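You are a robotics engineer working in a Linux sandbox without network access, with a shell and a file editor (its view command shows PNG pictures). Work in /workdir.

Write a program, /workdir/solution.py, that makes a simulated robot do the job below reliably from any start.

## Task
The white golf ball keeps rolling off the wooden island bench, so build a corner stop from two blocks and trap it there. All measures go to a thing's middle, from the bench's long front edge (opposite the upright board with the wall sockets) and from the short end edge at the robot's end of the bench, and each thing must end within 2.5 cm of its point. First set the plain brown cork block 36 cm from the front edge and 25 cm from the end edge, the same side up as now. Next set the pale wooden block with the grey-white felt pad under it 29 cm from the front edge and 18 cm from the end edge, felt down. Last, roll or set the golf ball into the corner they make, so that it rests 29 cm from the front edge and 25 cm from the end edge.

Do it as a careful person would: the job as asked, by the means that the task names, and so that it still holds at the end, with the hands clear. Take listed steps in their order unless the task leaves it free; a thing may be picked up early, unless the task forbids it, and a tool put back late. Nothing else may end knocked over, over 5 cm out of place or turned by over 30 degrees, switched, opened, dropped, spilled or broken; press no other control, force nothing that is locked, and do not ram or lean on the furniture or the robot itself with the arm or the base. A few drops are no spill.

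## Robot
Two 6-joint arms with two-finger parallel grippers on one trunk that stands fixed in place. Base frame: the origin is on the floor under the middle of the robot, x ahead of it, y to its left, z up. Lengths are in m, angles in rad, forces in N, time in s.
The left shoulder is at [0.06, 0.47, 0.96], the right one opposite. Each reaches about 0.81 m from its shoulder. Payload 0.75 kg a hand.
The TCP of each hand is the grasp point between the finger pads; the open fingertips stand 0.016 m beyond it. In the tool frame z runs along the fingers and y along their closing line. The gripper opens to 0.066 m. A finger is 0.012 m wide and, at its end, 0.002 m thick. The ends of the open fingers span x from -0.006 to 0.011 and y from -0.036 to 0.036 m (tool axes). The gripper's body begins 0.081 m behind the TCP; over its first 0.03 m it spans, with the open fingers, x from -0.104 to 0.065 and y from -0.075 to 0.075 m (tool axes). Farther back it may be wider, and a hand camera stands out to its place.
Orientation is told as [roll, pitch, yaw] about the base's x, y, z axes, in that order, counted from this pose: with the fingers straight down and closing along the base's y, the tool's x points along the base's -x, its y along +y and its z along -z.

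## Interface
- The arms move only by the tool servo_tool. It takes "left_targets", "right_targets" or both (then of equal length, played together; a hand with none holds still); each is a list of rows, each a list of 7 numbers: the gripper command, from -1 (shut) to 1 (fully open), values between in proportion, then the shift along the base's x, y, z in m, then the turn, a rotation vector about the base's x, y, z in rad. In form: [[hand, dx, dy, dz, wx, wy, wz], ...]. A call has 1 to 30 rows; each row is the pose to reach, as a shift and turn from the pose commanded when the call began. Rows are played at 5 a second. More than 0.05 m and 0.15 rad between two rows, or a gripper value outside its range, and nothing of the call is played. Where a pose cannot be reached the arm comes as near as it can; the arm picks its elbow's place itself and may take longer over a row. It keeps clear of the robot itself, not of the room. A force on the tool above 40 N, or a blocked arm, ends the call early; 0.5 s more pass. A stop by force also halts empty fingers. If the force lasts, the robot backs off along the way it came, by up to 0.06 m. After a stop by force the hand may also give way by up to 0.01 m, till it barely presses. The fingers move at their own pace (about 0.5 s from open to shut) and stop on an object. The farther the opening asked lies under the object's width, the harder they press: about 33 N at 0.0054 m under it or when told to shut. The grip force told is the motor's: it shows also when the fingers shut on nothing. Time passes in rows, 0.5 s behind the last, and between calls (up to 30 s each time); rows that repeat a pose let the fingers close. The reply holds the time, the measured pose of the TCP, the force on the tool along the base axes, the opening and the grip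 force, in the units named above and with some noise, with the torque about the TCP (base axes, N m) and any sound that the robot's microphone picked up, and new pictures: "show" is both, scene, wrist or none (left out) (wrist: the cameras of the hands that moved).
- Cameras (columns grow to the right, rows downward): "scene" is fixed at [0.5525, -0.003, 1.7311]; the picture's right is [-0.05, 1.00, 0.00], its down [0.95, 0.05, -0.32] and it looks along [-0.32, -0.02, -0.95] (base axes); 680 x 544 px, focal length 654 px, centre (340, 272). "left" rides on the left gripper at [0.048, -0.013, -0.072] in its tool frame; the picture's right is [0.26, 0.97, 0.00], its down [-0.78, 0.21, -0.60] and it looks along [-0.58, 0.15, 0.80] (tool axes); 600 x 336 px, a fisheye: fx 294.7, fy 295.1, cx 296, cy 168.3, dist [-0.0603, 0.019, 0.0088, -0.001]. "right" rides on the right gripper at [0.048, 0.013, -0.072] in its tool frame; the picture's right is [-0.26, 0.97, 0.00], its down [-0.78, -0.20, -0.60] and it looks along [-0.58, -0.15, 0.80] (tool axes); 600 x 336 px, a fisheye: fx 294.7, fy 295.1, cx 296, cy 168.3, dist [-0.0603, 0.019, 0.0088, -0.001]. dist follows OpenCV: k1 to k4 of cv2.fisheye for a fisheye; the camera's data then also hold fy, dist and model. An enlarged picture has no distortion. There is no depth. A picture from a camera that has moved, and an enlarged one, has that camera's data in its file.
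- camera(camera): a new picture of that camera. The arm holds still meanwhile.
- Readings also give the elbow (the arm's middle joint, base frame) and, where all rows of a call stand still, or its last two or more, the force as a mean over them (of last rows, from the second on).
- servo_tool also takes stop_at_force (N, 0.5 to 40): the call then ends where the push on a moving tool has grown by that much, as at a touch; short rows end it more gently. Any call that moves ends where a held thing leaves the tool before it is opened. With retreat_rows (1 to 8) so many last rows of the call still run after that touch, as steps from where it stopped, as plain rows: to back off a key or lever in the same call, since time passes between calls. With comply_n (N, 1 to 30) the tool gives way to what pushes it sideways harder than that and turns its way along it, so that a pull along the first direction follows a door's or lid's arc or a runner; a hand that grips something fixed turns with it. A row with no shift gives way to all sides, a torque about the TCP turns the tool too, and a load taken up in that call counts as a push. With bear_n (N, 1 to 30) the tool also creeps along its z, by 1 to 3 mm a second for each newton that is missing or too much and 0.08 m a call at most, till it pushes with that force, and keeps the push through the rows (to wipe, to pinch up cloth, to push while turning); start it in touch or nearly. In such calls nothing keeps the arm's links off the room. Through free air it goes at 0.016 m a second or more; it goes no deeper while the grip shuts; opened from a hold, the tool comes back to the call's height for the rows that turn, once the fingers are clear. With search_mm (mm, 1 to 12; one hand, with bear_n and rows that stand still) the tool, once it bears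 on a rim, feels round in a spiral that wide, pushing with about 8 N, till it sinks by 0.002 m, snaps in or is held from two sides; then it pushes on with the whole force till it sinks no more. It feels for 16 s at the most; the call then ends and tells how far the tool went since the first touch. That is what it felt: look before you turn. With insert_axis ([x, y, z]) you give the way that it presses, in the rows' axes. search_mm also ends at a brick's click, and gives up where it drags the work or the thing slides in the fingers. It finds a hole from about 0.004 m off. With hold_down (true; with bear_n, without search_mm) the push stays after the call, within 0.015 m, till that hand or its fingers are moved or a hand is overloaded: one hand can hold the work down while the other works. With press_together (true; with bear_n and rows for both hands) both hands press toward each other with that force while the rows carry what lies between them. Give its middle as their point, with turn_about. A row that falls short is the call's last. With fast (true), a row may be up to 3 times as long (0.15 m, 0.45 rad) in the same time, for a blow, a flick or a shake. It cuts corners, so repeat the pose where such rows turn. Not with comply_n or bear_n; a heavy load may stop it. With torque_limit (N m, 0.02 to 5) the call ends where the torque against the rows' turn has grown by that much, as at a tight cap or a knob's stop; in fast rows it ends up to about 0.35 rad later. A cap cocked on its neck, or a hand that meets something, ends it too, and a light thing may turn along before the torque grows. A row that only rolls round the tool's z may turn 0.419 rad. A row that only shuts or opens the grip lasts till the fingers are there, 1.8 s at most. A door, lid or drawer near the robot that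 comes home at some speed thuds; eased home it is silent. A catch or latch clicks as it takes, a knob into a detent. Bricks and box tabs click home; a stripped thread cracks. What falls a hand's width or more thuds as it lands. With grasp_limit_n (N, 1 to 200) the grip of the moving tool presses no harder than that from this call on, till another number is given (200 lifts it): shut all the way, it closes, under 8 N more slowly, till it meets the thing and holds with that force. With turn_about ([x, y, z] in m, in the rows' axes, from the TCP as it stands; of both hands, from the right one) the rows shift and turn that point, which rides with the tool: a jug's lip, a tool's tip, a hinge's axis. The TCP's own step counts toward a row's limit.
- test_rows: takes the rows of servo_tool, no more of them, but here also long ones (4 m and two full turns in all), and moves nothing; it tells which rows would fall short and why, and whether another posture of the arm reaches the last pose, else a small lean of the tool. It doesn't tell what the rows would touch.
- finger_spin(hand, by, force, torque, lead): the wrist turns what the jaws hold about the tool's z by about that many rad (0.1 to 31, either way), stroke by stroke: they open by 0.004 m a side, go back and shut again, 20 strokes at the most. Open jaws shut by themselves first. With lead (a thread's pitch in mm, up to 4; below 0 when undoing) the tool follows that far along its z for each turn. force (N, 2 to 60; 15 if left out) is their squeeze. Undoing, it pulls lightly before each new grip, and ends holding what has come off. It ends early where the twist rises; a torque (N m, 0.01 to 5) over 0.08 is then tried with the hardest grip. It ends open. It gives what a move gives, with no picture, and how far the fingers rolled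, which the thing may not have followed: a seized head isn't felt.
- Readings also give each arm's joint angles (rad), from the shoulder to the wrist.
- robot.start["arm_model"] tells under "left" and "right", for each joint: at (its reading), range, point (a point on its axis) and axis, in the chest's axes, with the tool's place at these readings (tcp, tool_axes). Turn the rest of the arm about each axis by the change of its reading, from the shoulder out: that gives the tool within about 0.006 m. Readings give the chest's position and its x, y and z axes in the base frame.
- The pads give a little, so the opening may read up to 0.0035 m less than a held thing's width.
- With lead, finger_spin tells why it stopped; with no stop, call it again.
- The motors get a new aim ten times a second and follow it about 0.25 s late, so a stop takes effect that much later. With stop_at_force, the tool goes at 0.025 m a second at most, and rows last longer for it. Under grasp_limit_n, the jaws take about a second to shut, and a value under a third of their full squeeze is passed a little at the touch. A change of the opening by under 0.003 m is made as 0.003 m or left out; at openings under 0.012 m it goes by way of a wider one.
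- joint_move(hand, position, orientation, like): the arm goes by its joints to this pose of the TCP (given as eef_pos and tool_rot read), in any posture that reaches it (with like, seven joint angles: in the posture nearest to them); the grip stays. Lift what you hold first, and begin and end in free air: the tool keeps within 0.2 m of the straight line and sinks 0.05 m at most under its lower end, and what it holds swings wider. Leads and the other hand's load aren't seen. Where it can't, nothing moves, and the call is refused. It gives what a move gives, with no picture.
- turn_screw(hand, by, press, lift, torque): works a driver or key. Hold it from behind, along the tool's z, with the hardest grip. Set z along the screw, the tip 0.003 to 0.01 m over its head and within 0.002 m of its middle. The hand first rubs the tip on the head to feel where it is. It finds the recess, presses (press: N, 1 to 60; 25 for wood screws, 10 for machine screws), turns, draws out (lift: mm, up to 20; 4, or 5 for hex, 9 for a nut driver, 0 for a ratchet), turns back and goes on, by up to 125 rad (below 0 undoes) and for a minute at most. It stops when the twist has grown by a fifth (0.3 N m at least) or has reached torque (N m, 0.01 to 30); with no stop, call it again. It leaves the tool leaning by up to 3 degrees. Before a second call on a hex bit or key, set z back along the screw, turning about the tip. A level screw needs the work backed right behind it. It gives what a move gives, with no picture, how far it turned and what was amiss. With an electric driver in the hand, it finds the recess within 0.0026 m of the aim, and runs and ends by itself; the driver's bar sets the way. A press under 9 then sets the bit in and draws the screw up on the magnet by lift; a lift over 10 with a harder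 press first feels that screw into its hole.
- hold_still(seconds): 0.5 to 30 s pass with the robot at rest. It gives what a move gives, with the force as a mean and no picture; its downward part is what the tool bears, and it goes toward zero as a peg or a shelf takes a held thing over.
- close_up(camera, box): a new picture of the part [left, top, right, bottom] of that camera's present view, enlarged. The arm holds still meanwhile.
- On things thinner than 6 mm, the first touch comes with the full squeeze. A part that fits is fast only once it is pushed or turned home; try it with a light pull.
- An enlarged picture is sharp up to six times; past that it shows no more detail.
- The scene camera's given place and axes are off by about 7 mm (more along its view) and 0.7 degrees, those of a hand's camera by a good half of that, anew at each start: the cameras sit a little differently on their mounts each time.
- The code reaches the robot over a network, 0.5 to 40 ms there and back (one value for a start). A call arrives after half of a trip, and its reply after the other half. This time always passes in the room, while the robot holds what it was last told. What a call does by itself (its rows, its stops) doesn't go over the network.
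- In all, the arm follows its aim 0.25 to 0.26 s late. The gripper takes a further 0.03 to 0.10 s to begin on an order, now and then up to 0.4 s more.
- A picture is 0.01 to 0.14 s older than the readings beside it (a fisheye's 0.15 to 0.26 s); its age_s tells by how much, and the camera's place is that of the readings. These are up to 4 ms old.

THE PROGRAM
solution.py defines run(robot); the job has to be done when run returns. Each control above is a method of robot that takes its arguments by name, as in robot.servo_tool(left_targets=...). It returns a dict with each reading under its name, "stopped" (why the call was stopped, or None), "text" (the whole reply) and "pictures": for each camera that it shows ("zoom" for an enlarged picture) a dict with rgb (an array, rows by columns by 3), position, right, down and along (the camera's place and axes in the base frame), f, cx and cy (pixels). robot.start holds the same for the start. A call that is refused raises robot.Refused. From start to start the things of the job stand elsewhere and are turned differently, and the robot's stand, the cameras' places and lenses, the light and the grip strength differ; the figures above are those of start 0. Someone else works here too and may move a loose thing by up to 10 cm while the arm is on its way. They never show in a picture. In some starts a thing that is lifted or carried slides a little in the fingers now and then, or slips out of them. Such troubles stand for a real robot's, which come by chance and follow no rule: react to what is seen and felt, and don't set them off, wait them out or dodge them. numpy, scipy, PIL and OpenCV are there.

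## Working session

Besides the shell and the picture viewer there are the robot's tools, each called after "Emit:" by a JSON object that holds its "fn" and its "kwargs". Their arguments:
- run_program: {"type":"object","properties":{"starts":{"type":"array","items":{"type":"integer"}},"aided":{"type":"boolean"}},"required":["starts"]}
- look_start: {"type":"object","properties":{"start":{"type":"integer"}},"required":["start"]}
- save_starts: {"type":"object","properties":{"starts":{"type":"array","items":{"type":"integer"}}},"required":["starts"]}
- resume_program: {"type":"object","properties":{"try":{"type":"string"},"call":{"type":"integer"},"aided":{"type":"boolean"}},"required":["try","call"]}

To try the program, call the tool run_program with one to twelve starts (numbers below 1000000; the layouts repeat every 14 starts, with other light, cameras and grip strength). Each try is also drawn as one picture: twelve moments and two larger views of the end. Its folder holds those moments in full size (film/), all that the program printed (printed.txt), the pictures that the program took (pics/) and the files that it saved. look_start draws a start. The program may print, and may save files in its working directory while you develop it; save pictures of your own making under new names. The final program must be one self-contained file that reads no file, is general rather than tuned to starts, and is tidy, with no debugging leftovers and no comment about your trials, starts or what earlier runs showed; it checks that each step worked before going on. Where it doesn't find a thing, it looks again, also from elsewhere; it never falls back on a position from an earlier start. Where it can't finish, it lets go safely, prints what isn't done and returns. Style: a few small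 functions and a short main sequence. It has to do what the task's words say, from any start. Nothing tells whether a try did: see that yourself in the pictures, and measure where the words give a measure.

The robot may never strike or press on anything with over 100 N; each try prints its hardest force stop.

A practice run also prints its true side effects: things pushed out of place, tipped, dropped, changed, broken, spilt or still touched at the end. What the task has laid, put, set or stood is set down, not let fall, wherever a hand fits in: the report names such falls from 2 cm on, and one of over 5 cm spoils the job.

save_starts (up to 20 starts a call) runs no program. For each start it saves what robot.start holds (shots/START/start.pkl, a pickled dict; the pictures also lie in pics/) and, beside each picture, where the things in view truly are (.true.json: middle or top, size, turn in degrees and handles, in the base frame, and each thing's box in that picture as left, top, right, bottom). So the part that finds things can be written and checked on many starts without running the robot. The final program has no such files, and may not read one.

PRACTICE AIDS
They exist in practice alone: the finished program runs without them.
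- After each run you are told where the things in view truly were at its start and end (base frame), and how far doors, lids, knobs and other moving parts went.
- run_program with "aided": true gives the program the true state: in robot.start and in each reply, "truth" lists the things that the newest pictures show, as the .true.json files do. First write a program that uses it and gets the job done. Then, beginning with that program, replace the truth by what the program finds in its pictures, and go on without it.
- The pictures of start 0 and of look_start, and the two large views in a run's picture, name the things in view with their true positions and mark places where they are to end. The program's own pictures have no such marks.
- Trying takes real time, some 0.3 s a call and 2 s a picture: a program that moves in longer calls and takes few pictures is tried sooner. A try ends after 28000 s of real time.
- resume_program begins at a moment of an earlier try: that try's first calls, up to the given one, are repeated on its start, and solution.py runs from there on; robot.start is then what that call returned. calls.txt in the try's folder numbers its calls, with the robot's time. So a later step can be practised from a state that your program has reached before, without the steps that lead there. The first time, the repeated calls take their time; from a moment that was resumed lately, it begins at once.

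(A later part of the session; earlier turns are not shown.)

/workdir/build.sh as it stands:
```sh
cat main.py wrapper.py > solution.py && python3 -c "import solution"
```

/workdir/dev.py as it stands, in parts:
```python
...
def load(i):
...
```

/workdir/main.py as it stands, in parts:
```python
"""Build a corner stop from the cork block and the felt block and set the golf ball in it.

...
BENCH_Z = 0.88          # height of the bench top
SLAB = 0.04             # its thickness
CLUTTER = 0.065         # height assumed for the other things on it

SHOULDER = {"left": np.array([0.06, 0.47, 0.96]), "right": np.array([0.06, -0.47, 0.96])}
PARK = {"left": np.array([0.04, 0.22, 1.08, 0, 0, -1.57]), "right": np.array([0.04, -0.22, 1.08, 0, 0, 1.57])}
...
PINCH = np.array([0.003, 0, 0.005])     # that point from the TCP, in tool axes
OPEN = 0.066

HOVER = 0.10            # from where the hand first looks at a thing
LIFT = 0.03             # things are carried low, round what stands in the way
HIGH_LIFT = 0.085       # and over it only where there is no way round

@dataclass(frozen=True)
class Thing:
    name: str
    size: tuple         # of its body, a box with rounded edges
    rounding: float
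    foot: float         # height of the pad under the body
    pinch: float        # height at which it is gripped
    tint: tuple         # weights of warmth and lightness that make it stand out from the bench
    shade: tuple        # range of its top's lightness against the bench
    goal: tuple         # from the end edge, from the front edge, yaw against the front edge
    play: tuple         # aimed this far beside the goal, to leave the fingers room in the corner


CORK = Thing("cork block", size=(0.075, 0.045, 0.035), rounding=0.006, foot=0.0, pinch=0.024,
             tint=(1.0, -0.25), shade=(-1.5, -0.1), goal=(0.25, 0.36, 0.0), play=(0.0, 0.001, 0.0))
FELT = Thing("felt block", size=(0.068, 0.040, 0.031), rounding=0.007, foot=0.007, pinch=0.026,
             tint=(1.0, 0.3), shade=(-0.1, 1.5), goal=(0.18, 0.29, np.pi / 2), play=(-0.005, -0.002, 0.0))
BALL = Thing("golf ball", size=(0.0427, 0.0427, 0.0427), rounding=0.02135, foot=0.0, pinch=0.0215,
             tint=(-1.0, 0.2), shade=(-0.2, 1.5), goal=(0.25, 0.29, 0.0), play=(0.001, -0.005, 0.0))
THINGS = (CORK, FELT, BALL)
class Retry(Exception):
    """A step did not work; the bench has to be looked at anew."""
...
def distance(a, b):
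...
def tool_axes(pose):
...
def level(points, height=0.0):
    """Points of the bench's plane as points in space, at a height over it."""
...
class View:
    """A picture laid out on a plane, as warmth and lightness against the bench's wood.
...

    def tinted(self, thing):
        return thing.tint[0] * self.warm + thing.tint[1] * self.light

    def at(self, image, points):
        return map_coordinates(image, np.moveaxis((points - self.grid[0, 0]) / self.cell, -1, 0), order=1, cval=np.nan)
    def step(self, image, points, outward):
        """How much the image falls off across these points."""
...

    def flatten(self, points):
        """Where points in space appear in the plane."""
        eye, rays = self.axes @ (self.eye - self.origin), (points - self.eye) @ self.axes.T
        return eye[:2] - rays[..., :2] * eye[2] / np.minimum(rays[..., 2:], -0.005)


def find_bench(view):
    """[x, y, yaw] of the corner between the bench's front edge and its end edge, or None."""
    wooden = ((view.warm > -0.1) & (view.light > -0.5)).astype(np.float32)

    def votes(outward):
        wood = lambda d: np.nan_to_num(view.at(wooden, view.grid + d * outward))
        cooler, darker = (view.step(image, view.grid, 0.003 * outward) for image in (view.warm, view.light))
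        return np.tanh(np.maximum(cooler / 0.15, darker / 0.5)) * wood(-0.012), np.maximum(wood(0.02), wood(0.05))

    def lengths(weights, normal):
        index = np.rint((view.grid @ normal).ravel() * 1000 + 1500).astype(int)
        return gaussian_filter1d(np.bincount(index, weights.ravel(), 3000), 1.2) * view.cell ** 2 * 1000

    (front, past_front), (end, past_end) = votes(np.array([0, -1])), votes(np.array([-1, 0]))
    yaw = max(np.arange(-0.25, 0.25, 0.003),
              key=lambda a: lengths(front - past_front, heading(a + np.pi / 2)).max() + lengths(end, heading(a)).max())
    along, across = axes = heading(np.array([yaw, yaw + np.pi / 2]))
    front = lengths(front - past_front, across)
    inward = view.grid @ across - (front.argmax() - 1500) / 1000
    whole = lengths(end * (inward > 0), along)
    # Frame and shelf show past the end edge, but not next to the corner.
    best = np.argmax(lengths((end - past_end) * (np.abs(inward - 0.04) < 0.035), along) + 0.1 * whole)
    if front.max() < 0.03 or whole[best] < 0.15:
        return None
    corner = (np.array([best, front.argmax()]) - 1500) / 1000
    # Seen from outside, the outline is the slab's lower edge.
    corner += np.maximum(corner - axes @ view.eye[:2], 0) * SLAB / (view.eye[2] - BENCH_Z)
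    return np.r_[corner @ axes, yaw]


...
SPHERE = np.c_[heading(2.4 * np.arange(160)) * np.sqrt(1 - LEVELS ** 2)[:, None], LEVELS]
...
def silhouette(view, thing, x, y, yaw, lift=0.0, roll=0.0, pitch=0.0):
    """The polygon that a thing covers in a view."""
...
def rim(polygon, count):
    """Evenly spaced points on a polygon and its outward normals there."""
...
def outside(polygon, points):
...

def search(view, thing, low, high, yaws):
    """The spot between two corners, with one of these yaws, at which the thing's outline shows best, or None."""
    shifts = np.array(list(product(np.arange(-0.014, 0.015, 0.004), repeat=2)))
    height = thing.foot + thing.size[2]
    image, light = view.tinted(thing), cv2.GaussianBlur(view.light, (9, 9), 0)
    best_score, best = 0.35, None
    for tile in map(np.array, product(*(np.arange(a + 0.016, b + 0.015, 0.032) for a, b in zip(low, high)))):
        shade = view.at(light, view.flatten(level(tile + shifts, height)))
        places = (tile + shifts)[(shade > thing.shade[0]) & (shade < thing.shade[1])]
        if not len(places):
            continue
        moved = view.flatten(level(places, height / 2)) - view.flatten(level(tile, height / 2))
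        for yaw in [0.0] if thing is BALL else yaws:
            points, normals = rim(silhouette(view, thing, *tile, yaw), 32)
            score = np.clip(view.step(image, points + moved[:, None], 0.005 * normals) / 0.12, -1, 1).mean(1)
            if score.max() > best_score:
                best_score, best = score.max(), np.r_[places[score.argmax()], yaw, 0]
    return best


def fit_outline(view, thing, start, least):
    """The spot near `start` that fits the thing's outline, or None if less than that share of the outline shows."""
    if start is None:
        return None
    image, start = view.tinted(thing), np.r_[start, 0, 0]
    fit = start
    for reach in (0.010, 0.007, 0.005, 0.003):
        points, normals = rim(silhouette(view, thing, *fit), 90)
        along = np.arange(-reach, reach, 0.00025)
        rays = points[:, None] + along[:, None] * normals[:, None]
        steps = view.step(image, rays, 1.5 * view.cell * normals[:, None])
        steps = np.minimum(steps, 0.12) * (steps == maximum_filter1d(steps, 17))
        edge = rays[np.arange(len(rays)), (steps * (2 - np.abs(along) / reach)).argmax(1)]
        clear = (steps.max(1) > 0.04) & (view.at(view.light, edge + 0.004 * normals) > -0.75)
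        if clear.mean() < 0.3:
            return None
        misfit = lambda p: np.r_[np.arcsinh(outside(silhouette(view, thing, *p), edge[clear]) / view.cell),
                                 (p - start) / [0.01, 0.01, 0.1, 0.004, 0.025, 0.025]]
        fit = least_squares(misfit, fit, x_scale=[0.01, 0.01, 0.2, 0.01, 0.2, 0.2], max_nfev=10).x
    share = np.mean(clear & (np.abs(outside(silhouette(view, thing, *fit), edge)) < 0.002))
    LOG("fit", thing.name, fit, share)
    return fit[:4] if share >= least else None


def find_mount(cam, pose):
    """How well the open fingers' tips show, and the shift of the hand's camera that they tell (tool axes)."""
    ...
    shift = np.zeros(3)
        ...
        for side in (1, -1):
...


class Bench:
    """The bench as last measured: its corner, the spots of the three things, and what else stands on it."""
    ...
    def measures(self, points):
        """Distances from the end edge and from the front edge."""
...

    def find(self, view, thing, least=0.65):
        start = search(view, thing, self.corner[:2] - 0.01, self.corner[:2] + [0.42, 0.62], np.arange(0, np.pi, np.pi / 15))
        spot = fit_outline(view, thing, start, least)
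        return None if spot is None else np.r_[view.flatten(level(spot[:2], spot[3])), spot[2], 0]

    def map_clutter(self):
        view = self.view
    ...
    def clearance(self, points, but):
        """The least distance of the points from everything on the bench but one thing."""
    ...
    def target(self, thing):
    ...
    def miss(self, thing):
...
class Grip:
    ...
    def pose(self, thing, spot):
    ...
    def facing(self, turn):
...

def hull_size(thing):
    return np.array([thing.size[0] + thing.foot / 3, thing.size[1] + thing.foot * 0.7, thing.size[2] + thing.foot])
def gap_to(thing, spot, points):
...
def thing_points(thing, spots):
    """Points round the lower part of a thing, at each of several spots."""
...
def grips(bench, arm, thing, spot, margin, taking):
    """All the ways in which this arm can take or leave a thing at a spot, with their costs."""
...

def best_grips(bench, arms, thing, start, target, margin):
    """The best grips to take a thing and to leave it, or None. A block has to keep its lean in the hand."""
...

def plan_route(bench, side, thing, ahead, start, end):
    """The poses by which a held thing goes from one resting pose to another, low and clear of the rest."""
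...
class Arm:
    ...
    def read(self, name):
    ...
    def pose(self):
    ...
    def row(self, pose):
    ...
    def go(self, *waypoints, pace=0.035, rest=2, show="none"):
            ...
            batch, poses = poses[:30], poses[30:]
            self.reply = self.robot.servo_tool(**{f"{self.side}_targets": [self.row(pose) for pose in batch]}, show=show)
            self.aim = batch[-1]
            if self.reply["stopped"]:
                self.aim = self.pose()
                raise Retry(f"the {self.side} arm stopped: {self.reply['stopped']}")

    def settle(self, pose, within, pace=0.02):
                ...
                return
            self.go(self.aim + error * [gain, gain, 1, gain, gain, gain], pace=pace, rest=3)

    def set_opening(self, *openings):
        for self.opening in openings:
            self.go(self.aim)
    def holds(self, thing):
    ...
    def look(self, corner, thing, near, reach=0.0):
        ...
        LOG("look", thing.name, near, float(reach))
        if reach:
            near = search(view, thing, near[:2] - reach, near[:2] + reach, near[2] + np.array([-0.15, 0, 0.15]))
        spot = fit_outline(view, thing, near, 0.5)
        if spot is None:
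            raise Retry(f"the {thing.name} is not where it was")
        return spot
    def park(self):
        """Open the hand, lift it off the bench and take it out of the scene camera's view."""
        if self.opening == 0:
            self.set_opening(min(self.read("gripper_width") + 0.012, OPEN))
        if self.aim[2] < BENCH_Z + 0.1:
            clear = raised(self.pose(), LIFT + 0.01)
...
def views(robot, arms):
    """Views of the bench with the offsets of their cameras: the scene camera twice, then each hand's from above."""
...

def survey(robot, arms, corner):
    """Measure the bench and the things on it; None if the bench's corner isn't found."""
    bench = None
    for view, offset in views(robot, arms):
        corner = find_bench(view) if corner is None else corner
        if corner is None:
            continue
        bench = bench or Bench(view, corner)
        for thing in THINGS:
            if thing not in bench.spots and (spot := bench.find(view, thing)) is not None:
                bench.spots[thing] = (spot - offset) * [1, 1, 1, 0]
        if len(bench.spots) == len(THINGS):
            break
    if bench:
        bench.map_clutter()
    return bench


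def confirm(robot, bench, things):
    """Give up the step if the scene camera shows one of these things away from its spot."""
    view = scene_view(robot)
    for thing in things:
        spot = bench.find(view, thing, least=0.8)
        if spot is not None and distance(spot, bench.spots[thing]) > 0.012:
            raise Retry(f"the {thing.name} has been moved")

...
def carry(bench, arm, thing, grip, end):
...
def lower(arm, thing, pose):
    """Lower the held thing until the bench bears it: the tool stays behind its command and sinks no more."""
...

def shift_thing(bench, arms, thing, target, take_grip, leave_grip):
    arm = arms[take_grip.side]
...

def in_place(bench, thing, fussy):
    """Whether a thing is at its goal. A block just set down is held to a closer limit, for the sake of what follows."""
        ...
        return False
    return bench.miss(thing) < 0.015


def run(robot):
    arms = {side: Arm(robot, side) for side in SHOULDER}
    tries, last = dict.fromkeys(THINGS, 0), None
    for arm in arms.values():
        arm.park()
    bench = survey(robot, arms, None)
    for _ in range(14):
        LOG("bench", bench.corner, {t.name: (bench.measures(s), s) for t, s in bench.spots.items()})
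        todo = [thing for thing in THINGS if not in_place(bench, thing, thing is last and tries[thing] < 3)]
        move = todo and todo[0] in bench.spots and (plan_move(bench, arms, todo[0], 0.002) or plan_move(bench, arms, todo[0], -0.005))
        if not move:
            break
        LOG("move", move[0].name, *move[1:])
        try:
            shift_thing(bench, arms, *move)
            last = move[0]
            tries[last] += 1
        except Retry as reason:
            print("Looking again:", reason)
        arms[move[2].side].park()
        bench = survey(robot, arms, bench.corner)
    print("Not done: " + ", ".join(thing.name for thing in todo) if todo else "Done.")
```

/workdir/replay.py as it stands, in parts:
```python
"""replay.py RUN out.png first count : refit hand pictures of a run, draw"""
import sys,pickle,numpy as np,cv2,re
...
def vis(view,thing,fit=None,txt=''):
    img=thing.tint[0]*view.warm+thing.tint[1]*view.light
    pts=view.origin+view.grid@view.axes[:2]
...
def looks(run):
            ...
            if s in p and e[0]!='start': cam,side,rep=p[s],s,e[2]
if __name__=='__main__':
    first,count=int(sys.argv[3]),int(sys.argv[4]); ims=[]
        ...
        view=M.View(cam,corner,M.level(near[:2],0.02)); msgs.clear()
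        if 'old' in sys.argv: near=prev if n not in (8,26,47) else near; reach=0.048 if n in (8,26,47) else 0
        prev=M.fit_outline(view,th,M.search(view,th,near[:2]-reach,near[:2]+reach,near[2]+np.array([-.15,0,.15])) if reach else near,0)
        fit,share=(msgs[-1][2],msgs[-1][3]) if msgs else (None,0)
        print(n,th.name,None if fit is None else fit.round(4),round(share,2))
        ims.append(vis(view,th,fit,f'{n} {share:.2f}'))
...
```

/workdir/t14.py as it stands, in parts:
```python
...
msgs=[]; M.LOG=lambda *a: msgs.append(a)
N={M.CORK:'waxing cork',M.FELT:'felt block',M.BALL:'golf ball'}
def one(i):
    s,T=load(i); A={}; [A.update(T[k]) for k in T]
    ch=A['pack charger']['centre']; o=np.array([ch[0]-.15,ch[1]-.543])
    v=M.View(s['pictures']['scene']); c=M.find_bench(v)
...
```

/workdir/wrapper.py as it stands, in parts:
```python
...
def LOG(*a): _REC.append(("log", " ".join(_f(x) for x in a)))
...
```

View /workdir/pics/m.png

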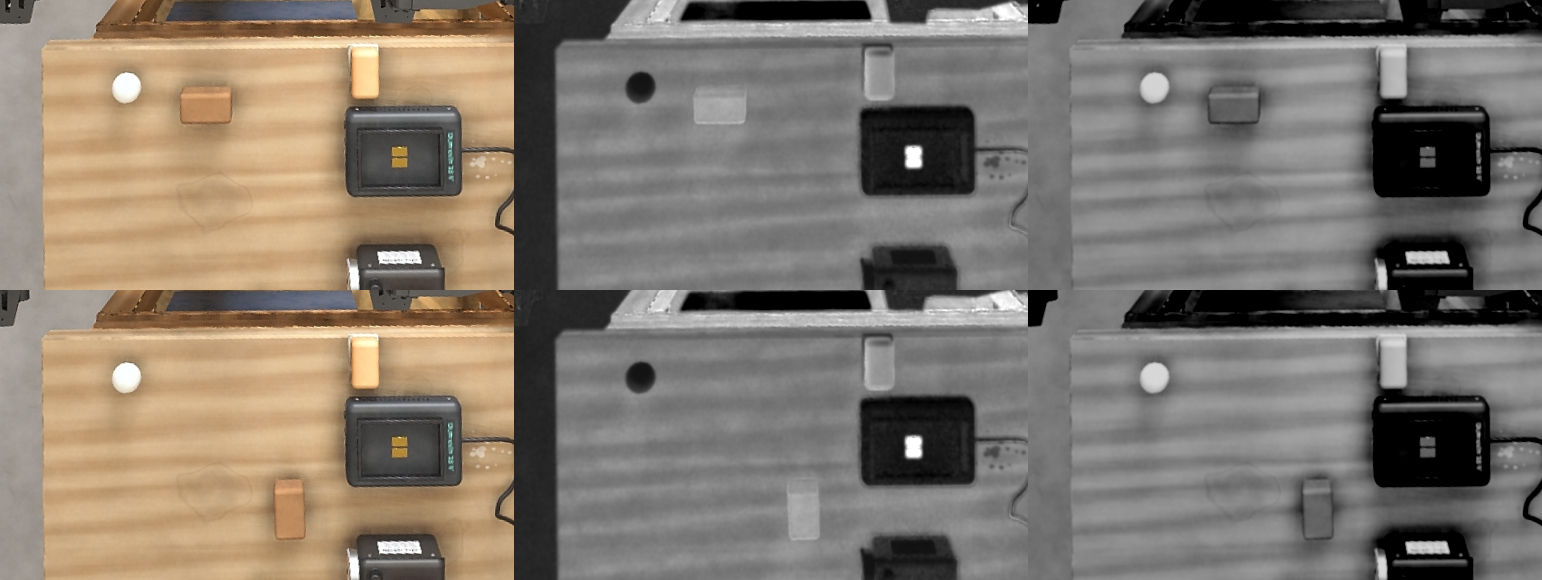

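```bash
cd /workdir && python3 - <<'EOF'
s=open('main.py').read()
a=s.index('def search(view'); b=s.index('def find_mount(')
s=s[:a]+'''def search(view, thing, low, high, yaws):
    """The few spots between two corners, with one of these yaws, at which the thing's outline shows best."""
    shifts = np.array(list(product(np.arange(-0.014, 0.015, 0.004), repeat=2)))
    height = thing.foot + thing.size[2]
    warm, light = (cv2.GaussianBlur(image, (9, 9), 0) for image in (view.warm, view.light))
    found = []
    for tile in map(np.array, product(*(np.arange(a + 0.016, b + 0.015, 0.032) for a, b in zip(low, high)))):
        tops = view.flatten(level(tile + shifts, height))
        colours = np.c_[view.at(warm, tops), view.at(light, tops)]
        places = (tile + shifts)[((colours > thing.colour[0]) & (colours < thing.colour[1])).all(1)]
        moved = view.flatten(level(places, height / 2)) - view.flatten(level(tile, height / 2))
        for yaw in yaws[:1 if thing is BALL else None] if len(places) else ():
            points, normals = rim(silhouette(view, thing, *tile, yaw), 32)
            scores = np.clip(view.contrast(thing, points + moved[:, None], 0.005 * normals) / SAT, -1, 1).mean(1)
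            found.append((scores.max(), np.r_[places[scores.argmax()], yaw, 0]))
    best = []
    for score, spot in sorted(found, key=lambda entry: -entry[0]):
        if score > 0.3 and all(distance(spot, other) > 0.015 for other in best):
            best.append(spot)
    return best[:3]


def fit_outline(view, thing, start):
    """The spot near `start` that fits the thing's outline, and the share of the outline that shows there."""
    fit = start = np.r_[start, 0, 0]
    for reach in (0.010, 0.007, 0.005, 0.003):
        points, normals = rim(silhouette(view, thing, *fit), 90)
        along = np.arange(-reach, reach, 0.00025)
        rays = points[:, None] + along[:, None] * normals[:, None]
        steps = view.contrast(thing, rays, 1.5 * view.cell * normals[:, None])
        steps = np.minimum(steps, 0.12) * (steps == maximum_filter1d(steps, 17))
        edge = rays[np.arange(len(rays)), (steps * (2 - np.abs(along) / reach)).argmax(1)]
        clear = (steps.max(1) > 0.04) & (view.at(view.light, edge + 0.004 * normals) > DARK)
        if clear.mean() < 0.3:
            return fit[:4], 0
        misfit = lambda p: np.r_[np.arcsinh(outside(silhouette(view, thing, *p), edge[clear]) / view.cell),
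                                 (p - start) / [0.01, 0.01, 0.1, 0.004, 0.025, 0.025]]
        fit = least_squares(misfit, fit, x_scale=[0.01, 0.01, 0.2, 0.01, 0.2, 0.2], max_nfev=10).x
    return fit[:4], np.mean(clear & (np.abs(outside(silhouette(view, thing, *fit), edge)) < 0.002))


def best_fit(view, thing, starts, least):
    """The best of the fits from these starts, or None if it shows less than that share of the outline."""
    spot, share = max((fit_outline(view, thing, start) for start in starts), key=lambda fit: fit[1], default=(None, 0))
    LOG("fit", thing.name, spot, float(share))
    return spot if share >= least else None


'''+s[b:]
s=s.replace('''    def tinted(self, thing):
        return thing.tint[0] * self.warm + thing.tint[1] * self.light

''','')
s=s.replace('''    def flatten(self, points):''','''    def contrast(self, thing, points, outward):
        """How much more like this thing the inside of these points looks than their outside."""
        warmer, lighter = (self.step(image, points, outward) for image in (self.warm, self.light))
        return np.max([a * warmer + b * lighter for a, b in thing.tints], 0)

    def flatten(self, points):''')
s=s.replace('''    tint: tuple         # weights of warmth and lightness that make it stand out from the bench
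    shade: tuple        # range of its top's lightness against the bench
''','''    colour: tuple       # least and greatest (warmth, lightness) of its top against the bench
    tints: tuple        # weights of warmth and lightness that make its outline stand out
''')
s=s.replace("tint=(1.0, -0.25), shade=(-1.5, -0.1)","colour=((0.0, -1.5), (1, -0.1)), tints=((1, 0), (1, -0.3))")
s=s.replace("tint=(1.0, 0.3), shade=(-0.1, 1.5)","colour=((-0.1, -0.1), (1, 1.5)), tints=((1, 0.3),)")
s=s.replace("tint=(-1.0, 0.2), shade=(-0.2, 1.5)","colour=((-1.5, -0.2), (-0.1, 1.5)), tints=((-1, 0.2),)")
s=s.replace("OPEN = 0.066\n","OPEN = 0.066\nSAT = 0.12\nDARK = -0.75\n")
s=s.replace('''        start = search(view, thing, self.corner[:2] - 0.01, self.corner[:2] + [0.42, 0.62], np.arange(0, np.pi, np.pi / 15))
        spot = fit_outline(view, thing, start, least)
''','''        starts = search(view, thing, self.corner[:2] - 0.01, self.corner[:2] + [0.42, 0.62], np.arange(0, np.pi, np.pi / 15))
        spot = best_fit(view, thing, starts, least)
''')
s=s.replace('''        if reach:
            near = search(view, thing, near[:2] - reach, near[:2] + reach, near[2] + np.array([-0.15, 0, 0.15]))
        spot = fit_outline(view, thing, near, 0.5)
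''','''        starts = search(view, thing, near[:2] - reach, near[:2] + reach, near[2] + [0, -0.15, 0.15]) if reach else [near]
        spot = best_fit(view, thing, starts, 0.5)
''').replace("near[2] + [0, -0.15, 0.15]","np.add(near[2], [0, -0.15, 0.15])")
open('main.py','w').write(s)
s=open('replay.py').read()
s=s.replace("img=thing.tint[0]*view.warm+thing.tint[1]*view.light","img=thing.tints[-1][0]*view.warm+thing.tints[-1][1]*view.light")
a=s.index("        if 'old' in sys.argv: near=prev"); b=s.index("        print(n,th.name")
s=s[:a]+"""        M.best_fit(view,th,M.search(view,th,near[:2]-reach,near[:2]+reach,near[2]+np.array([0,-.15,.15])) if reach else [near],0)
        fit,share=msgs[-1][2:4]
"""+s[b:]
open('replay.py','w').write(s)
EOF
cat > mkset.py <<'EOF'
"""collect survey scene pictures with truth -> set.pkl"""
import pickle,glob,numpy as np,sys
from dev import load
N=['waxing cork','felt block','golf ball']; S=[]
for d in sorted(glob.glob('runs/0*')):
    if int(d[5:8])<8: continue
    L=pickle.load(open(d+'/log.pkl','rb')); n=-1; T={}; seen=[]; prevmove=True
    for e in L:
        if e[0]=='log': continue
        n+=1
        for t in e[2].get('truth') or []: T[t['name']]=t
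        if e[0]=='camera' and 'pack charger' in T:
            parked=lastrep is None or all(lastrep[s+'_eef_pos'][0]<0.1 for s in('left','right'))
            key=[tuple(np.round(T[k]['centre'],2)) for k in N if k in T]
            if (parked,key) not in seen:
                seen.append((parked,key)); S.append((f'{d[5:]}:{n}',parked,e[2]['pictures']['scene'],dict(T)))
        if e[0]!='camera': lastrep=e[2]
for i in range(60):
    s,T=load(i); A={}; [A.update(T[k]) for k in T]; S.append((f'shot{i}',False,s['pictures']['scene'],A))
pickle.dump(S,open('set.pkl','wb')); print(len(S),sum(s[1] for s in S))
EOF
cat > t16.py <<'EOF'
import pickle,sys,numpy as np,main as M
from multiprocessing import Pool
msgs=[]; M.LOG=lambda *a: msgs.append(a)
N={M.CORK:'waxing cork',M.FELT:'felt block',M.BALL:'golf ball'}
for a in sys.argv[1:]: exec(a)
S=pickle.load(open('set.pkl','rb'))
def one(i):
    tag,parked,cam,A=S[i]; ch=A['pack charger']['centre']; o=np.array([ch[0]-.15,ch[1]-.543])
    v=M.View(cam); c=M.find_bench(v) if parked else None; okb=c is not None
    b=M.Bench(v,c if okb else np.r_[o,0]); E=[]
    for k,(th,n) in enumerate(N.items()):
        if n not in A: continue
        sp=b.find(v,th,0.01); sh=msgs[-1][3]
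        e=(b.measures(sp)-(np.array(A[n]['centre'][:2])-o))*1e3 if sp is not None else (999,999)
        col=(np.nan,np.nan)
        if sp is not None:
            p=v.flatten(M.level(sp[:2],th.size[2]+th.foot))[None]; col=[v.at(M.cv2.GaussianBlur(im,(9,9),0),p)[0] for im in(v.warm,v.light)]
        E.append((i,k,parked,okb,*e,sh,*col))
    return E
if __name__=='__main__':
    E=np.array(sum(Pool(2).map(one,range(len(S))),[]),float); np.save('E.npy',E)
    good=np.hypot(E[:,4],E[:,5])<np.where(E[:,3],14,38)
    for k in range(3):
        m=E[:,1]==k; p=m&(E[:,2]>0); g=m&good&(E[:,6]>.65)
        print(k,'parked',p.sum(),'good',(p&g).sum(),'share min/p10',np.percentile(E[p&good,6],[0,10]).round(2),'err',E[p&g,4:6].mean(0).round(1),E[p&g,4:6].std(0).round(1),'| other',(m&~p).sum(),'good',(g&~p).sum(),'| false shares',np.sort(E[m&~good,6])[-4:].round(2),'col',np.nanpercentile(E[g,7:9],[0,3,97,100],axis=0).T.round(2).tolist())
    for e,g in zip(E,good):
        if (e[2] and (not g or e[6]<.75 or not e[3])) or (not g and e[6]>.6): print(S[int(e[0])][0],e[1:].round(2).tolist())
EOF
python3 mkset.py && time OMP_NUM_THREADS=1 python3 t16.py
```

```text
153 54
0 parked 54 good 54 share min/p10 [0.71 0.85] err [-1.5 -4.5] [2.4 2.5] | other 99 good 76 | false shares [0.38 0.41 0.43 0.49] col [[0.07, 0.08, 0.11, 0.12], [-0.44, -0.26, -0.13, -0.12]]
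1 parked 54 good 54 share min/p10 [0.78 0.87] err [-2.3 -4.7] [2.1 2.6] | other 99 good 80 | false shares [0.47 0.47 0.47 0.5 ] col [[-0.08, -0.03, 0.12, 0.14], [-0.14, 0.1, 0.26, 0.28]]
2 parked 54 good 54 share min/p10 [0.79 0.8 ] err [-2.2 -4.8] [1.9 2. ] | other 99 good 73 | false shares [0.33 0.36 0.38 0.4 ] col [[-0.37, -0.3, -0.21, -0.21], [0.15, 0.15, 0.48, 0.5]]
010_start7:3 [0.0, 1.0, 1.0, -1.92, -5.16, 0.71, 0.09, -0.16]
real	3m53.169s
user	7m0.490s
sys	0m2.546s
```

```bash
cd /workdir && python3 - <<'EOF'
s=open('main.py').read()
s=s.replace("play=(0.0, 0.001, 0.0)","play=(0.0, 0.003, 0.0)").replace("play=(-0.005, -0.002, 0.0)","play=(-0.004, 0.0, 0.0)").replace("play=(0.001, -0.005, 0.0)","play=(0.002, -0.003, 0.0)")
s=s.replace("SLAB = 0.04             # its thickness\n","SLAB = 0.04             # its thickness\nEASE = 0.003            # its rounded edges show this far inside their places\n")
s=s.replace("return np.r_[corner @ axes, yaw]","return np.r_[(corner - EASE) @ axes, yaw]")
s=s.replace("colour=((0.0, -1.5), (1, -0.1))","colour=((0.0, -1.5), (1, -0.02))").replace("colour=((-0.1, -0.1), (1, 1.5))","colour=((-0.15, -0.06), (1, 1.5))")
open('main.py','w').write(s)
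EOF
cat > t13.py <<'EOF'
import sys,glob,numpy as np
import replay as RP, main as M
from multiprocessing import Pool
def one(run):
    out=[]
    for n,cam,corner,th,v,rep in RP.looks(run):
        near,reach=v[:4],v[4]; view=M.View(cam,corner,M.level(near[:2],0.02))
        M.best_fit(view,th,M.search(view,th,near[:2]-reach,near[:2]+reach,near[2]+np.array([0,-.15,.15])) if reach else [near],0)
        f,sh=RP.msgs[-1][2:4]; f=near if f is None else f
        p=view.flatten(M.level(f[:2],th.size[2]+th.foot))[None]; col=[view.at(M.cv2.GaussianBlur(im,(9,9),0),p)[0] for im in(view.warm,view.light)]
        out.append((run,n,th.name,reach,(sh,np.linalg.norm(f[:2]-near[:2])*1e3,*col)))
    return out
if __name__=='__main__':
    R=sum(Pool(2).map(one,sorted(sum((glob.glob(a) for a in sys.argv[1:]),[]))),[])
    for k in [t.name for t in M.THINGS]:
        for first in (1,0):
            a=np.array([r[4] for r in R if r[2]==k and (r[3]>0)==first and r[4][0]>.5])
            print(k,first,len(a),'share',np.percentile(a[:,0],[0,10,50]).round(2),'jump',np.percentile(a[:,1],[50,90,100]).round(1),'warm',np.percentile(a[:,2],[0,50,100]).round(2),'light',np.percentile(a[:,3],[0,50,100]).round(2))
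    for r in R:
        if r[4][0]<0.65: print(r[:3],np.array(r[4]).round(2))
EOF
OMP_NUM_THREADS=1 python3 t13.py 'runs/008*' 'runs/009*' 'runs/010*'
```

```text
cork block 1 29 share [0.77 0.78 0.93] jump [ 9.7 18.9 30.6] warm [0.07 0.1  0.12] light [-0.32 -0.24 -0.13]
cork block 0 60 share [0.62 0.78 0.97] jump [1.4 3.1 5. ] warm [-0.29  0.09  0.11] light [-0.61 -0.29  0.1 ]
felt block 1 11 share [1. 1. 1.] jump [ 8.9 14.1 16.6] warm [0.04 0.09 0.12] light [0.07 0.12 0.2 ]
felt block 0 33 share [0.73 0.93 1.  ] jump [1.5 2.7 4.2] warm [0.04 0.1  0.14] light [-0.15  0.04  0.21]
golf ball 1 9 share [0.98 1.   1.  ] jump [ 4.1 12.6 19.7] warm [-0.31 -0.26 -0.22] light [0.27 0.36 0.45]
golf ball 0 27 share [0.92 0.99 1.  ] jump [1.  2.1 2.9] warm [-0.29 -0.22 -0.16] light [0.19 0.29 0.45]
('runs/009_start0', 8, 'cork block') [ 0.    0.   -0.01  0.02]
('runs/009_start3', 10, 'cork block') [ 0.    0.    0.06 -0.21]
('runs/009_start4', 10, 'cork block') [ 2.800e-01  1.182e+01  1.000e-02 -8.000e-02]
('runs/010_start6', 9, 'cork block') [ 3.20e-01  1.34e+01  1.00e-02 -8.00e-02]
('runs/010_start9', 16, 'cork block') [ 0.62  2.47 -0.06 -0.55]
```

```bash
cd /workdir && python3 - <<'EOF'
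s=open('main.py').read()
s=s.replace("SAT = 0.12\nDARK = -0.75\n","").replace("/ SAT,","/ 0.12,").replace("> DARK)","> -0.75)")
s=s.replace('''    warm, light = (cv2.GaussianBlur(image, (9, 9), 0) for image in (view.warm, view.light))
''','').replace('''        tops = view.flatten(level(tile + shifts, height))
        colours = np.c_[view.at(warm, tops), view.at(light, tops)]
        places = (tile + shifts)[((colours > thing.colour[0]) & (colours < thing.colour[1])).all(1)]
''','''        places = (tile + shifts)[view.looks_like(thing, tile + shifts)]
''').replace('''    height = thing.foot + thing.size[2]
    found = []''','''    found = []''').replace("view.flatten(level(places, height / 2)) - view.flatten(level(tile, height / 2))","view.flatten(level(places, thing.pinch)) - view.flatten(level(tile, thing.pinch))")
s=s.replace('''    def flatten(self, points):''','''    def looks_like(self, thing, places):
        """Whether the thing's top, were it at these places, would show in its own colour."""
        patches = self.flatten(level(places, thing.foot + thing.size[2]))[:, None] + 0.004 * SPHERE[::10, :2]
        colours = np.stack([self.at(image, patches).mean(1) for image in (self.warm, self.light)], -1)
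        return ((colours > thing.colour[0]) & (colours < thing.colour[1])).all(1)

    def flatten(self, points):''')
a=s.index('def best_fit('); b=s.index('def find_mount(')
s=s[:a]+'''def find(view, thing, low, high, yaws):
    """The best fit of the thing between two corners, and the share of its outline that shows."""
    fits = [fit_outline(view, thing, start) for start in search(view, thing, low, high, yaws)]
    fits = [(spot, share) for spot, share in fits if view.looks_like(thing, spot[None, :2])[0]]
    return max(fits, key=lambda fit: fit[1], default=(None, 0))


'''+s[b:]
a=s.index('        starts = search(view, thing, self.corner'); b=s.index('    def map_clutter')
s=s[:a]+'''        spot, share = find(view, thing, self.corner[:2] - 0.01, self.corner[:2] + [0.45, 0.62], np.arange(0, np.pi, np.pi / 15))
        LOG("fit", thing.name, spot, float(share))
        return np.r_[view.flatten(level(spot[:2], spot[3])), spot[2], 0] if share >= least else None

'''+s[b:]
s=s.replace("def find(self, view, thing, least=0.65)","def find(self, view, thing, least=0.6)")
a=s.index('        starts = search(view, thing, near'); b=s.index('            raise Retry(f"the {thing.name} is not where')
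s=s[:a]+'''        if reach:
            spot, share = find(view, thing, near[:2] - reach, near[:2] + reach, np.add(near[2], [0, -0.15, 0.15]))
        else:
            spot, share = fit_outline(view, thing, near)
        LOG("fit", thing.name, spot, float(share))
        if share < 0.5:
'''+s[b:]

# planning: costs
a=s.index('def best_grips('); b=s.index('def plan_route(')
s=s[:a]+'''def best_move(bench, arms, thing, start, target, margin):
    """The cheapest move of a thing from one spot to another, or None. A block has to keep its lean in the hand."""
    moves = []
    for arm in arms.values():
        takes = grips(bench, arm, thing, start, margin, taking=True)
        leaves = grips(bench, arm, thing, target, margin, taking=False) if takes else {}
        moves += [Move(thing, target, take, leave, takes[take] + leaves[leave] + 0.1 * abs(leave.yaw - take.yaw))
                  for take, leave in product(takes, leaves)
                  if thing is BALL or (take.lean, take.ahead) == (leave.lean, leave.ahead)]
    return min(moves, key=lambda move: move.cost, default=None)


def free_spots(bench, thing):
    """Spots clear of the goals and of other things, those that both arms reach best first."""
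    yaws = [0] if thing is BALL else [0, np.pi / 4, np.pi / 2, -np.pi / 4]
    spots = [bench.spot(*measures) for measures in product(np.arange(0.07, 0.2, 0.03), np.arange(0.07, 0.45, 0.03), yaws)]
    goals = [bench.target(other) for other in THINGS if other is not thing]
    spots = [spot for spot in spots if min(distance(spot, goal) for goal in goals) > 0.095
             and bench.clearance(thing_points(thing, spot), thing) > 0.025]
    return sorted(spots, key=lambda spot: distance(spot, np.array([0.35, 0])) + 0.3 * distance(spot, bench.spots[thing]))


def plan_move(bench, arms, thing, margin):
    """The next move towards a thing's goal that keeps the hand this far from other things, or None.

    It goes straight there, or by way of a spot where the thing can be taken anew,
    or it first moves aside a thing that is in the way.
    """
    start, goal = bench.spots[thing], bench.target(thing)
    others = [other for other in bench.spots if other is not thing and bench.miss(other) > TOLERANCE]
    blockers = [other for other in others if gap_to(other, bench.spots[other], thing_points(thing, goal)).min() < 0.008]
    if not blockers:
        if move := best_move(bench, arms, thing, start, goal, margin):
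            return move
        ways = [(best_move(bench, arms, thing, start, spot, margin), best_move(bench, arms, thing, spot, goal, margin))
                for spot in free_spots(bench, thing)[:40]]
        if ways := [way for way in ways if all(way)]:
            return min(ways, key=lambda way: way[0].cost + 2 * way[1].cost)[0]
        blockers = [other for other in others if min(distance(bench.spots[other], spot) for spot in (start, goal)) < 0.12]
    moves = [best_move(bench, arms, other, bench.spots[other], spot, margin) for other in blockers
             for spot in [spot for spot in free_spots(bench, other) if distance(spot, start) > 0.12][:20]]
    return min(filter(None, moves), key=lambda move: move.cost, default=None)


'''+s[b:]
s=s.replace('''def hull_size(thing):''','''@dataclass(frozen=True)
class Move:
    thing: Thing
    target: np.ndarray
    take: Grip
    leave: Grip
    cost: float


def hull_size(thing):''')
s=s.replace("HOVER = 0.10 ","TOLERANCE = 0.015       # of the 0.025 allowed, the rest is left for the error of measuring\nHOVER = 0.10 ")
s=s.replace("bench.miss(thing) < 0.015","bench.miss(thing) < TOLERANCE")

s=s.replace('''            self.reply = self.robot.servo_tool(**{f"{self.side}_targets": [self.row(pose) for pose in batch]}, show=show)
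''','''            try:
                self.reply = self.robot.servo_tool(**{f"{self.side}_targets": [self.row(pose) for pose in batch]}, show=show)
            except self.robot.Refused as refusal:
                raise Retry(f"the {self.side} arm refused a move: {refusal}") from refusal
''')
s=s.replace('''pace=pace, rest=3)
''','''pace=pace, rest=3)
            if self.pose()[2] - self.aim[2] > 0.02 or distance(self.pose(), self.aim) > 0.03:
                raise Retry(f"the {self.side} hand is held up")
''')
s=s.replace('''        """Open the hand, lift it off the bench and take it out of the scene camera's view."""
''','''        """Open the hand, lift it off the bench and take it out of the scene camera's view."""
        if distance(self.aim, PARK[self.side]) < 0.001:
            return
''')
a=s.index('def shift_thing('); b=s.index('def in_place(')
s=s[:a]+'''def make_move(bench, arm, move):
    """Take a thing, carry it and set it down; if it can't be set down there, put it back."""
    thing = move.thing
    slack = take(bench, arm, thing, move.take)
    start = arm.pose()
    end = move.leave.facing(arm.offset[2]).pose(thing, move.target + arm.offset)
    end[:3] += tool_axes(end) @ slack
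    try:
        carry(bench, arm, thing, move.leave, end)
        lower(arm, thing, end)
    except Retry:
        if arm.holds(thing):
            carry(bench, arm, thing, move.take, start)
            lower(arm, thing, start)
        raise
    arm.set_opening(thing.size[1] + 0.002, move.leave.opening)


'''+s[b:]
a=s.index('def survey('); b=s.index('def confirm(')
s=s[:a]+'''def survey(robot, arms, corner):
    """Park the hands and measure the things on the bench, and its corner if that isn't known yet."""
    for arm in arms.values():
        arm.park()
    bench = None
    for view, offset in views(robot, arms):
        corner = find_bench(view) if corner is None else corner
        if corner is None:
            continue
        bench = bench or Bench(view, corner)
        for thing in THINGS:
            if thing not in bench.spots and (spot := bench.find(view, thing)) is not None:
                bench.spots[thing] = (spot - offset) * [1, 1, 1, 0]
        if len(bench.spots) == len(THINGS):
            break
    if bench is None:
        raise Retry("the bench's corner is not in sight")
    bench.map_clutter()
    LOG("bench", bench.corner, {t.name: (bench.measures(s), s) for t, s in bench.spots.items()})
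    return bench


'''+s[b:]
a=s.index('def run(')
s=s[:a]+'''def run(robot):
    arms = {side: Arm(robot, side) for side in SHOULDER}
    corner, todo, moved = None, THINGS, []
    for rounds_left in reversed(range(ROUNDS)):
        try:
            bench = survey(robot, arms, corner)
            corner = bench.corner
            todo = [thing for thing in THINGS if not in_place(bench, thing, moved[-1:] == [thing] and moved.count(thing) < 3)]
            if not todo:
                robot.hold_still(seconds=2)
                confirm(robot, bench, THINGS, within=0.003)
                break
            move = todo[0] in bench.spots and (plan_move(bench, arms, todo[0], 0.002) or plan_move(bench, arms, todo[0], -0.005))
            if not move or rounds_left < 2:
                break
            LOG("move", move.thing.name, move.target, move.take, move.leave)
            make_move(bench, arms[move.take.side], move)
            moved.append(move.thing)
        except Retry as reason:
            print("Looking again:", reason)
    print("Not done: " + ", ".join(thing.name for thing in todo) if todo else "Done.")
'''
s=s.replace("def confirm(robot, bench, things):","def confirm(robot, bench, things, within=0.012):").replace("bench.spots[thing]) > 0.012:","bench.spots[thing]) > within:").replace('has been moved")','has moved")')
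s=s.replace("HOVER = 0.10 ","ROUNDS = 20             # of measuring and moving, at the most\nHOVER = 0.10 ")
open('main.py','w').write(s)
s=open('replay.py').read()
a=s.index("        M.best_fit("); b=s.index("        print(n,th.name")
s=s[:a]+"""        fit,share=M.find(view,th,near[:2]-reach,near[:2]+reach,near[2]+np.array([0,-.15,.15])) if reach else M.fit_outline(view,th,near)
"""+s[b:]
open('replay.py','w').write(s)
EOF
sh build.sh; python3 -c "import solution"
```

```text
(no output)
```

Emit:
{"fn": "run_program", "kwargs": {"starts": [21,10,11,12,13,53], "aided": true}}

```text
start 21: the program ran to its end; ended at 178 s after 95 calls; force stops 0; side effects: none; picture: runs/011_start21/film.png
truly, at the start (base frame, m): waxing cork middle [0.331, -0.025, 0.897], turned -90.0 degrees; island bench top top [1.35, 0.055, 0.88], turned -90.0 degrees; felt block middle [0.283, 0.209, 0.899], turned 0.0 degrees; golf ball middle [0.303, -0.142, 0.901], turned -68.0 degrees; pack charger middle [0.4, 0.265, 0.906], turned 0.0 degrees; cell test button middle [0.565, 0.215, 0.962], slid to -0.0 (shut 0.0, open 0.005); cell tester probe middle [0.6, 0.306, 1.1], turned to 0.0 degrees (shut 0.0, open 90.0); cell tester middle [0.6, 0.248, 0.952], turned 0.0 degrees; pack charger cord middle [0.463, 0.417, 0.919]; green d cell middle [0.65, 0.055, 0.91], turned 0.0 degrees; pack charger plug middle [0.49, 0.485, 1.01], turned 0.0 degrees
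truly, at the end (base frame, m): waxing cork middle [0.498, 0.087, 0.897], turned 1.0 degrees; island bench top top [1.35, 0.055, 0.88], turned -90.0 degrees; felt block middle [0.427, 0.014, 0.899], turned -91.0 degrees; golf ball middle [0.502, 0.015, 0.901], turned -73.0 degrees; pack charger middle [0.4, 0.265, 0.906], turned 0.0 degrees
truly, parts that move: cell test button slides from 0 (shut) to 5 (open) mm: -0 at the start, -0 to -0 on the way, -0 at the end; cell tester probe turns from 0 (shut) to 90 (open) degrees: 0 at the start, 0 to 0 on the way, 0 at the end; soldering station switch turns from 0 (shut) to 50 (open) degrees: -0 at the start, -0 to -0 on the way, -0 at the end
Done.

start 10: the program ran to its end; ended at 185 s after 102 calls; force stops 0; side effects: none; picture: runs/011_start10/film.png
truly, at the start (base frame, m): waxing cork middle [0.387, -0.028, 0.897], turned -90.0 degrees; island bench top top [1.35, 0.055, 0.88], turned -90.0 degrees; felt block middle [0.311, 0.122, 0.899], turned 0.0 degrees; golf ball middle [0.312, -0.104, 0.901], turned 90.0 degrees; pack charger middle [0.4, 0.265, 0.906], turned 0.0 degrees; cell test button middle [0.565, 0.215, 0.962], slid to -0.0 (shut 0.0, open 0.005); cell tester probe middle [0.6, 0.306, 1.1], turned to 0.0 degrees (shut 0.0, open 90.0); cell tester middle [0.6, 0.248, 0.952], turned 0.0 degrees; pack charger cord middle [0.463, 0.417, 0.919]; pack charger plug middle [0.49, 0.485, 1.01], turned 0.0 degrees; green d cell middle [0.65, 0.055, 0.91], turned 0.0 degrees
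truly, at the end (base frame, m): waxing cork middle [0.499, 0.082, 0.897], turned 0.0 degrees; island bench top top [1.35, 0.055, 0.88], turned -90.0 degrees; felt block middle [0.427, 0.006, 0.899], turned -89.0 degrees; golf ball middle [0.503, 0.003, 0.901], turned 84.0 degrees; pack charger middle [0.4, 0.265, 0.906], turned 0.0 degrees
truly, parts that move: cell test button slides from 0 (shut) to 5 (open) mm: -0 at the start, -0 to -0 on the way, -0 at the end; cell tester probe turns from 0 (shut) to 90 (open) degrees: 0 at the start, 0 to 0 on the way, 0 at the end; soldering station switch turns from 0 (shut) to 50 (open) degrees: -0 at the start, -0 to -0 on the way, -0 at the end
Looking again: the left hand finds the cork block away from where the scene camera shows it
Done.

start 11: the program ran to its end; ended at 199 s after 112 calls; force stops 0; side effects: none; picture: runs/011_start11/film.png
truly, at the start (base frame, m): waxing cork middle [0.419, -0.061, 0.897], turned -90.0 degrees; island bench top top [1.35, 0.055, 0.88], turned -90.0 degrees; felt block middle [0.326, -0.009, 0.899], turned 0.0 degrees; golf ball middle [0.33, -0.096, 0.901], turned -73.0 degrees; pack charger middle [0.4, 0.265, 0.906], turned 0.0 degrees; cell test button middle [0.565, 0.215, 0.962], slid to -0.0 (shut 0.0, open 0.005); cell tester probe middle [0.6, 0.306, 1.1], turned to 0.0 degrees (shut 0.0, open 90.0); cell tester middle [0.6, 0.248, 0.952], turned 0.0 degrees; green d cell middle [0.65, 0.055, 0.91], turned 0.0 degrees; pack charger cord middle [0.463, 0.417, 0.919]
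truly, at the end (base frame, m): waxing cork middle [0.496, 0.085, 0.897], turned -1.0 degrees; island bench top top [1.35, 0.055, 0.88], turned -90.0 degrees; felt block middle [0.421, 0.015, 0.899], turned -90.0 degrees; golf ball middle [0.503, 0.01, 0.901], turned -77.0 degrees; pack charger middle [0.4, 0.265, 0.906], turned 0.0 degrees
truly, parts that move: cell test button slides from 0 (shut) to 5 (open) mm: -0 at the start, -0 to -0 on the way, -0 at the end; cell tester probe turns from 0 (shut) to 90 (open) degrees: 0 at the start, 0 to 0 on the way, 0 at the end; soldering station switch turns from 0 (shut) to 50 (open) degrees: -0 at the start, -0 to -0 on the way, -0 at the end
Looking again: the felt block is not where it was
Done.

start 12: the program ran to its end; ended at 232 s after 134 calls; force stops 0; side effects: none; picture: runs/011_start12/film.png
truly, at the start (base frame, m): waxing cork middle [0.392, -0.199, 0.897], turned -90.0 degrees; island bench top top [1.35, 0.055, 0.88], turned -90.0 degrees; felt block middle [0.332, 0.046, 0.899], turned 0.0 degrees; golf ball middle [0.267, -0.101, 0.901], turned -93.0 degrees; pack charger middle [0.4, 0.265, 0.906], turned 0.0 degrees; cell test button middle [0.565, 0.215, 0.962], slid to -0.0 (shut 0.0, open 0.005); cell tester probe middle [0.6, 0.306, 1.1], turned to 0.0 degrees (shut 0.0, open 90.0); cell tester middle [0.6, 0.248, 0.952], turned 0.0 degrees; pack charger cord middle [0.463, 0.417, 0.919]; green d cell middle [0.65, 0.055, 0.91], turned 0.0 degrees; pack charger plug middle [0.49, 0.485, 1.01], turned 0.0 degrees
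truly, at the end (base frame, m): waxing cork middle [0.502, 0.086, 0.897], turned 0.0 degrees; island bench top top [1.35, 0.055, 0.88], turned -90.0 degrees; felt block middle [0.427, 0.015, 0.899], turned -89.0 degrees; golf ball middle [0.507, 0.008, 0.901], turned -104.0 degrees; pack charger middle [0.4, 0.265, 0.906], turned 0.0 degrees
truly, parts that move: cell test button slides from 0 (shut) to 5 (open) mm: -0 at the start, -0 to -0 on the way, -0 at the end; cell tester probe turns from 0 (shut) to 90 (open) degrees: 0 at the start, 0 to 0 on the way, 0 at the end; batteries drawer slides from 0 (shut) to 336 (open) mm: 0 at the start, 0 to 0 on the way, 0 at the end; soldering station switch turns from 0 (shut) to 50 (open) degrees: -0 at the start, -0 to -0 on the way, -0 at the end
Done.

start 13: the program ran to its end; ended at 326 s after 182 calls; force stops 1, the hardest at 40 N; side effects: none; picture: runs/011_start13/film.png
truly, at the start (base frame, m): waxing cork middle [0.385, -0.166, 0.897], turned -90.0 degrees; island bench top top [1.4, 0.105, 0.88], turned -90.0 degrees; felt block middle [0.344, 0.11, 0.899], turned 0.0 degrees; golf ball middle [0.329, -0.017, 0.901], turned 21.0 degrees; pack charger middle [0.45, 0.315, 0.906], turned 0.0 degrees; cell test button middle [0.615, 0.265, 0.962], slid to -0.0 (shut 0.0, open 0.005)
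truly, at the end (base frame, m): waxing cork middle [0.547, 0.138, 0.897], turned -2.0 degrees; island bench top top [1.4, 0.105, 0.88], turned -90.0 degrees; felt block middle [0.471, 0.065, 0.899], turned -89.0 degrees; golf ball middle [0.551, 0.061, 0.901], turned 48.0 degrees
truly, parts that move: cell test button slides from 0 (shut) to 5 (open) mm: -0 at the start, -0 to -0 on the way, -0 at the end; batteries drawer slides from 0 (shut) to 336 (open) mm: 0 at the start, 0 to 0 on the way, 0 at the end; cell tester probe turns from 0 (shut) to 90 (open) degrees: 0 at the start, 0 to 0 on the way, 0 at the end
Looking again: the left arm stopped: stopped in row 3 (left hand): the force on the tool passed its limit at 40 N (the readings are from after the stop); the commanded pose is now the measured one
Done.

start 53: the program ran to its end; ended at 258 s after 140 calls; force stops 0; side effects: none; picture: runs/011_start53/film.png
truly, at the start (base frame, m): waxing cork middle [0.419, -0.061, 0.897], turned -90.0 degrees; island bench top top [1.35, 0.055, 0.88], turned -90.0 degrees; felt block middle [0.326, -0.009, 0.899], turned 0.0 degrees; golf ball middle [0.33, -0.096, 0.901], turned -73.0 degrees; pack charger middle [0.4, 0.265, 0.906], turned 0.0 degrees; cell test button middle [0.565, 0.215, 0.962], slid to -0.0 (shut 0.0, open 0.005); cell tester probe middle [0.6, 0.306, 1.1], turned to 0.0 degrees (shut 0.0, open 90.0); cell tester middle [0.6, 0.248, 0.952], turned 0.0 degrees; pack charger cord middle [0.463, 0.417, 0.919]; green d cell middle [0.65, 0.055, 0.91], turned 0.0 degrees; pack charger plug middle [0.49, 0.485, 1.01], turned 0.0 degrees
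truly, at the end (base frame, m): waxing cork middle [0.498, 0.084, 0.897], turned 1.0 degrees; island bench top top [1.35, 0.055, 0.88], turned -90.0 degrees; felt block middle [0.425, 0.017, 0.899], turned -88.0 degrees; golf ball middle [0.503, 0.01, 0.901], turned -77.0 degrees; pack charger middle [0.4, 0.265, 0.906], turned 0.0 degrees
truly, parts that move: cell test button slides from 0 (shut) to 5 (open) mm: -0 at the start, -0 to -0 on the way, -0 at the end; cell tester probe turns from 0 (shut) to 90 (open) degrees: 0 at the start, 0 to 0 on the way, 0 at the end; batteries drawer slides from 0 (shut) to 336 (open) mm: 0 at the start, 0 to 0 on the way, 0 at the end; soldering station switch turns from 0 (shut) to 50 (open) degrees: -0 at the start, -0 to -0 on the way, -0 at the end
Looking again: the cork block is not where it was
Done.
```

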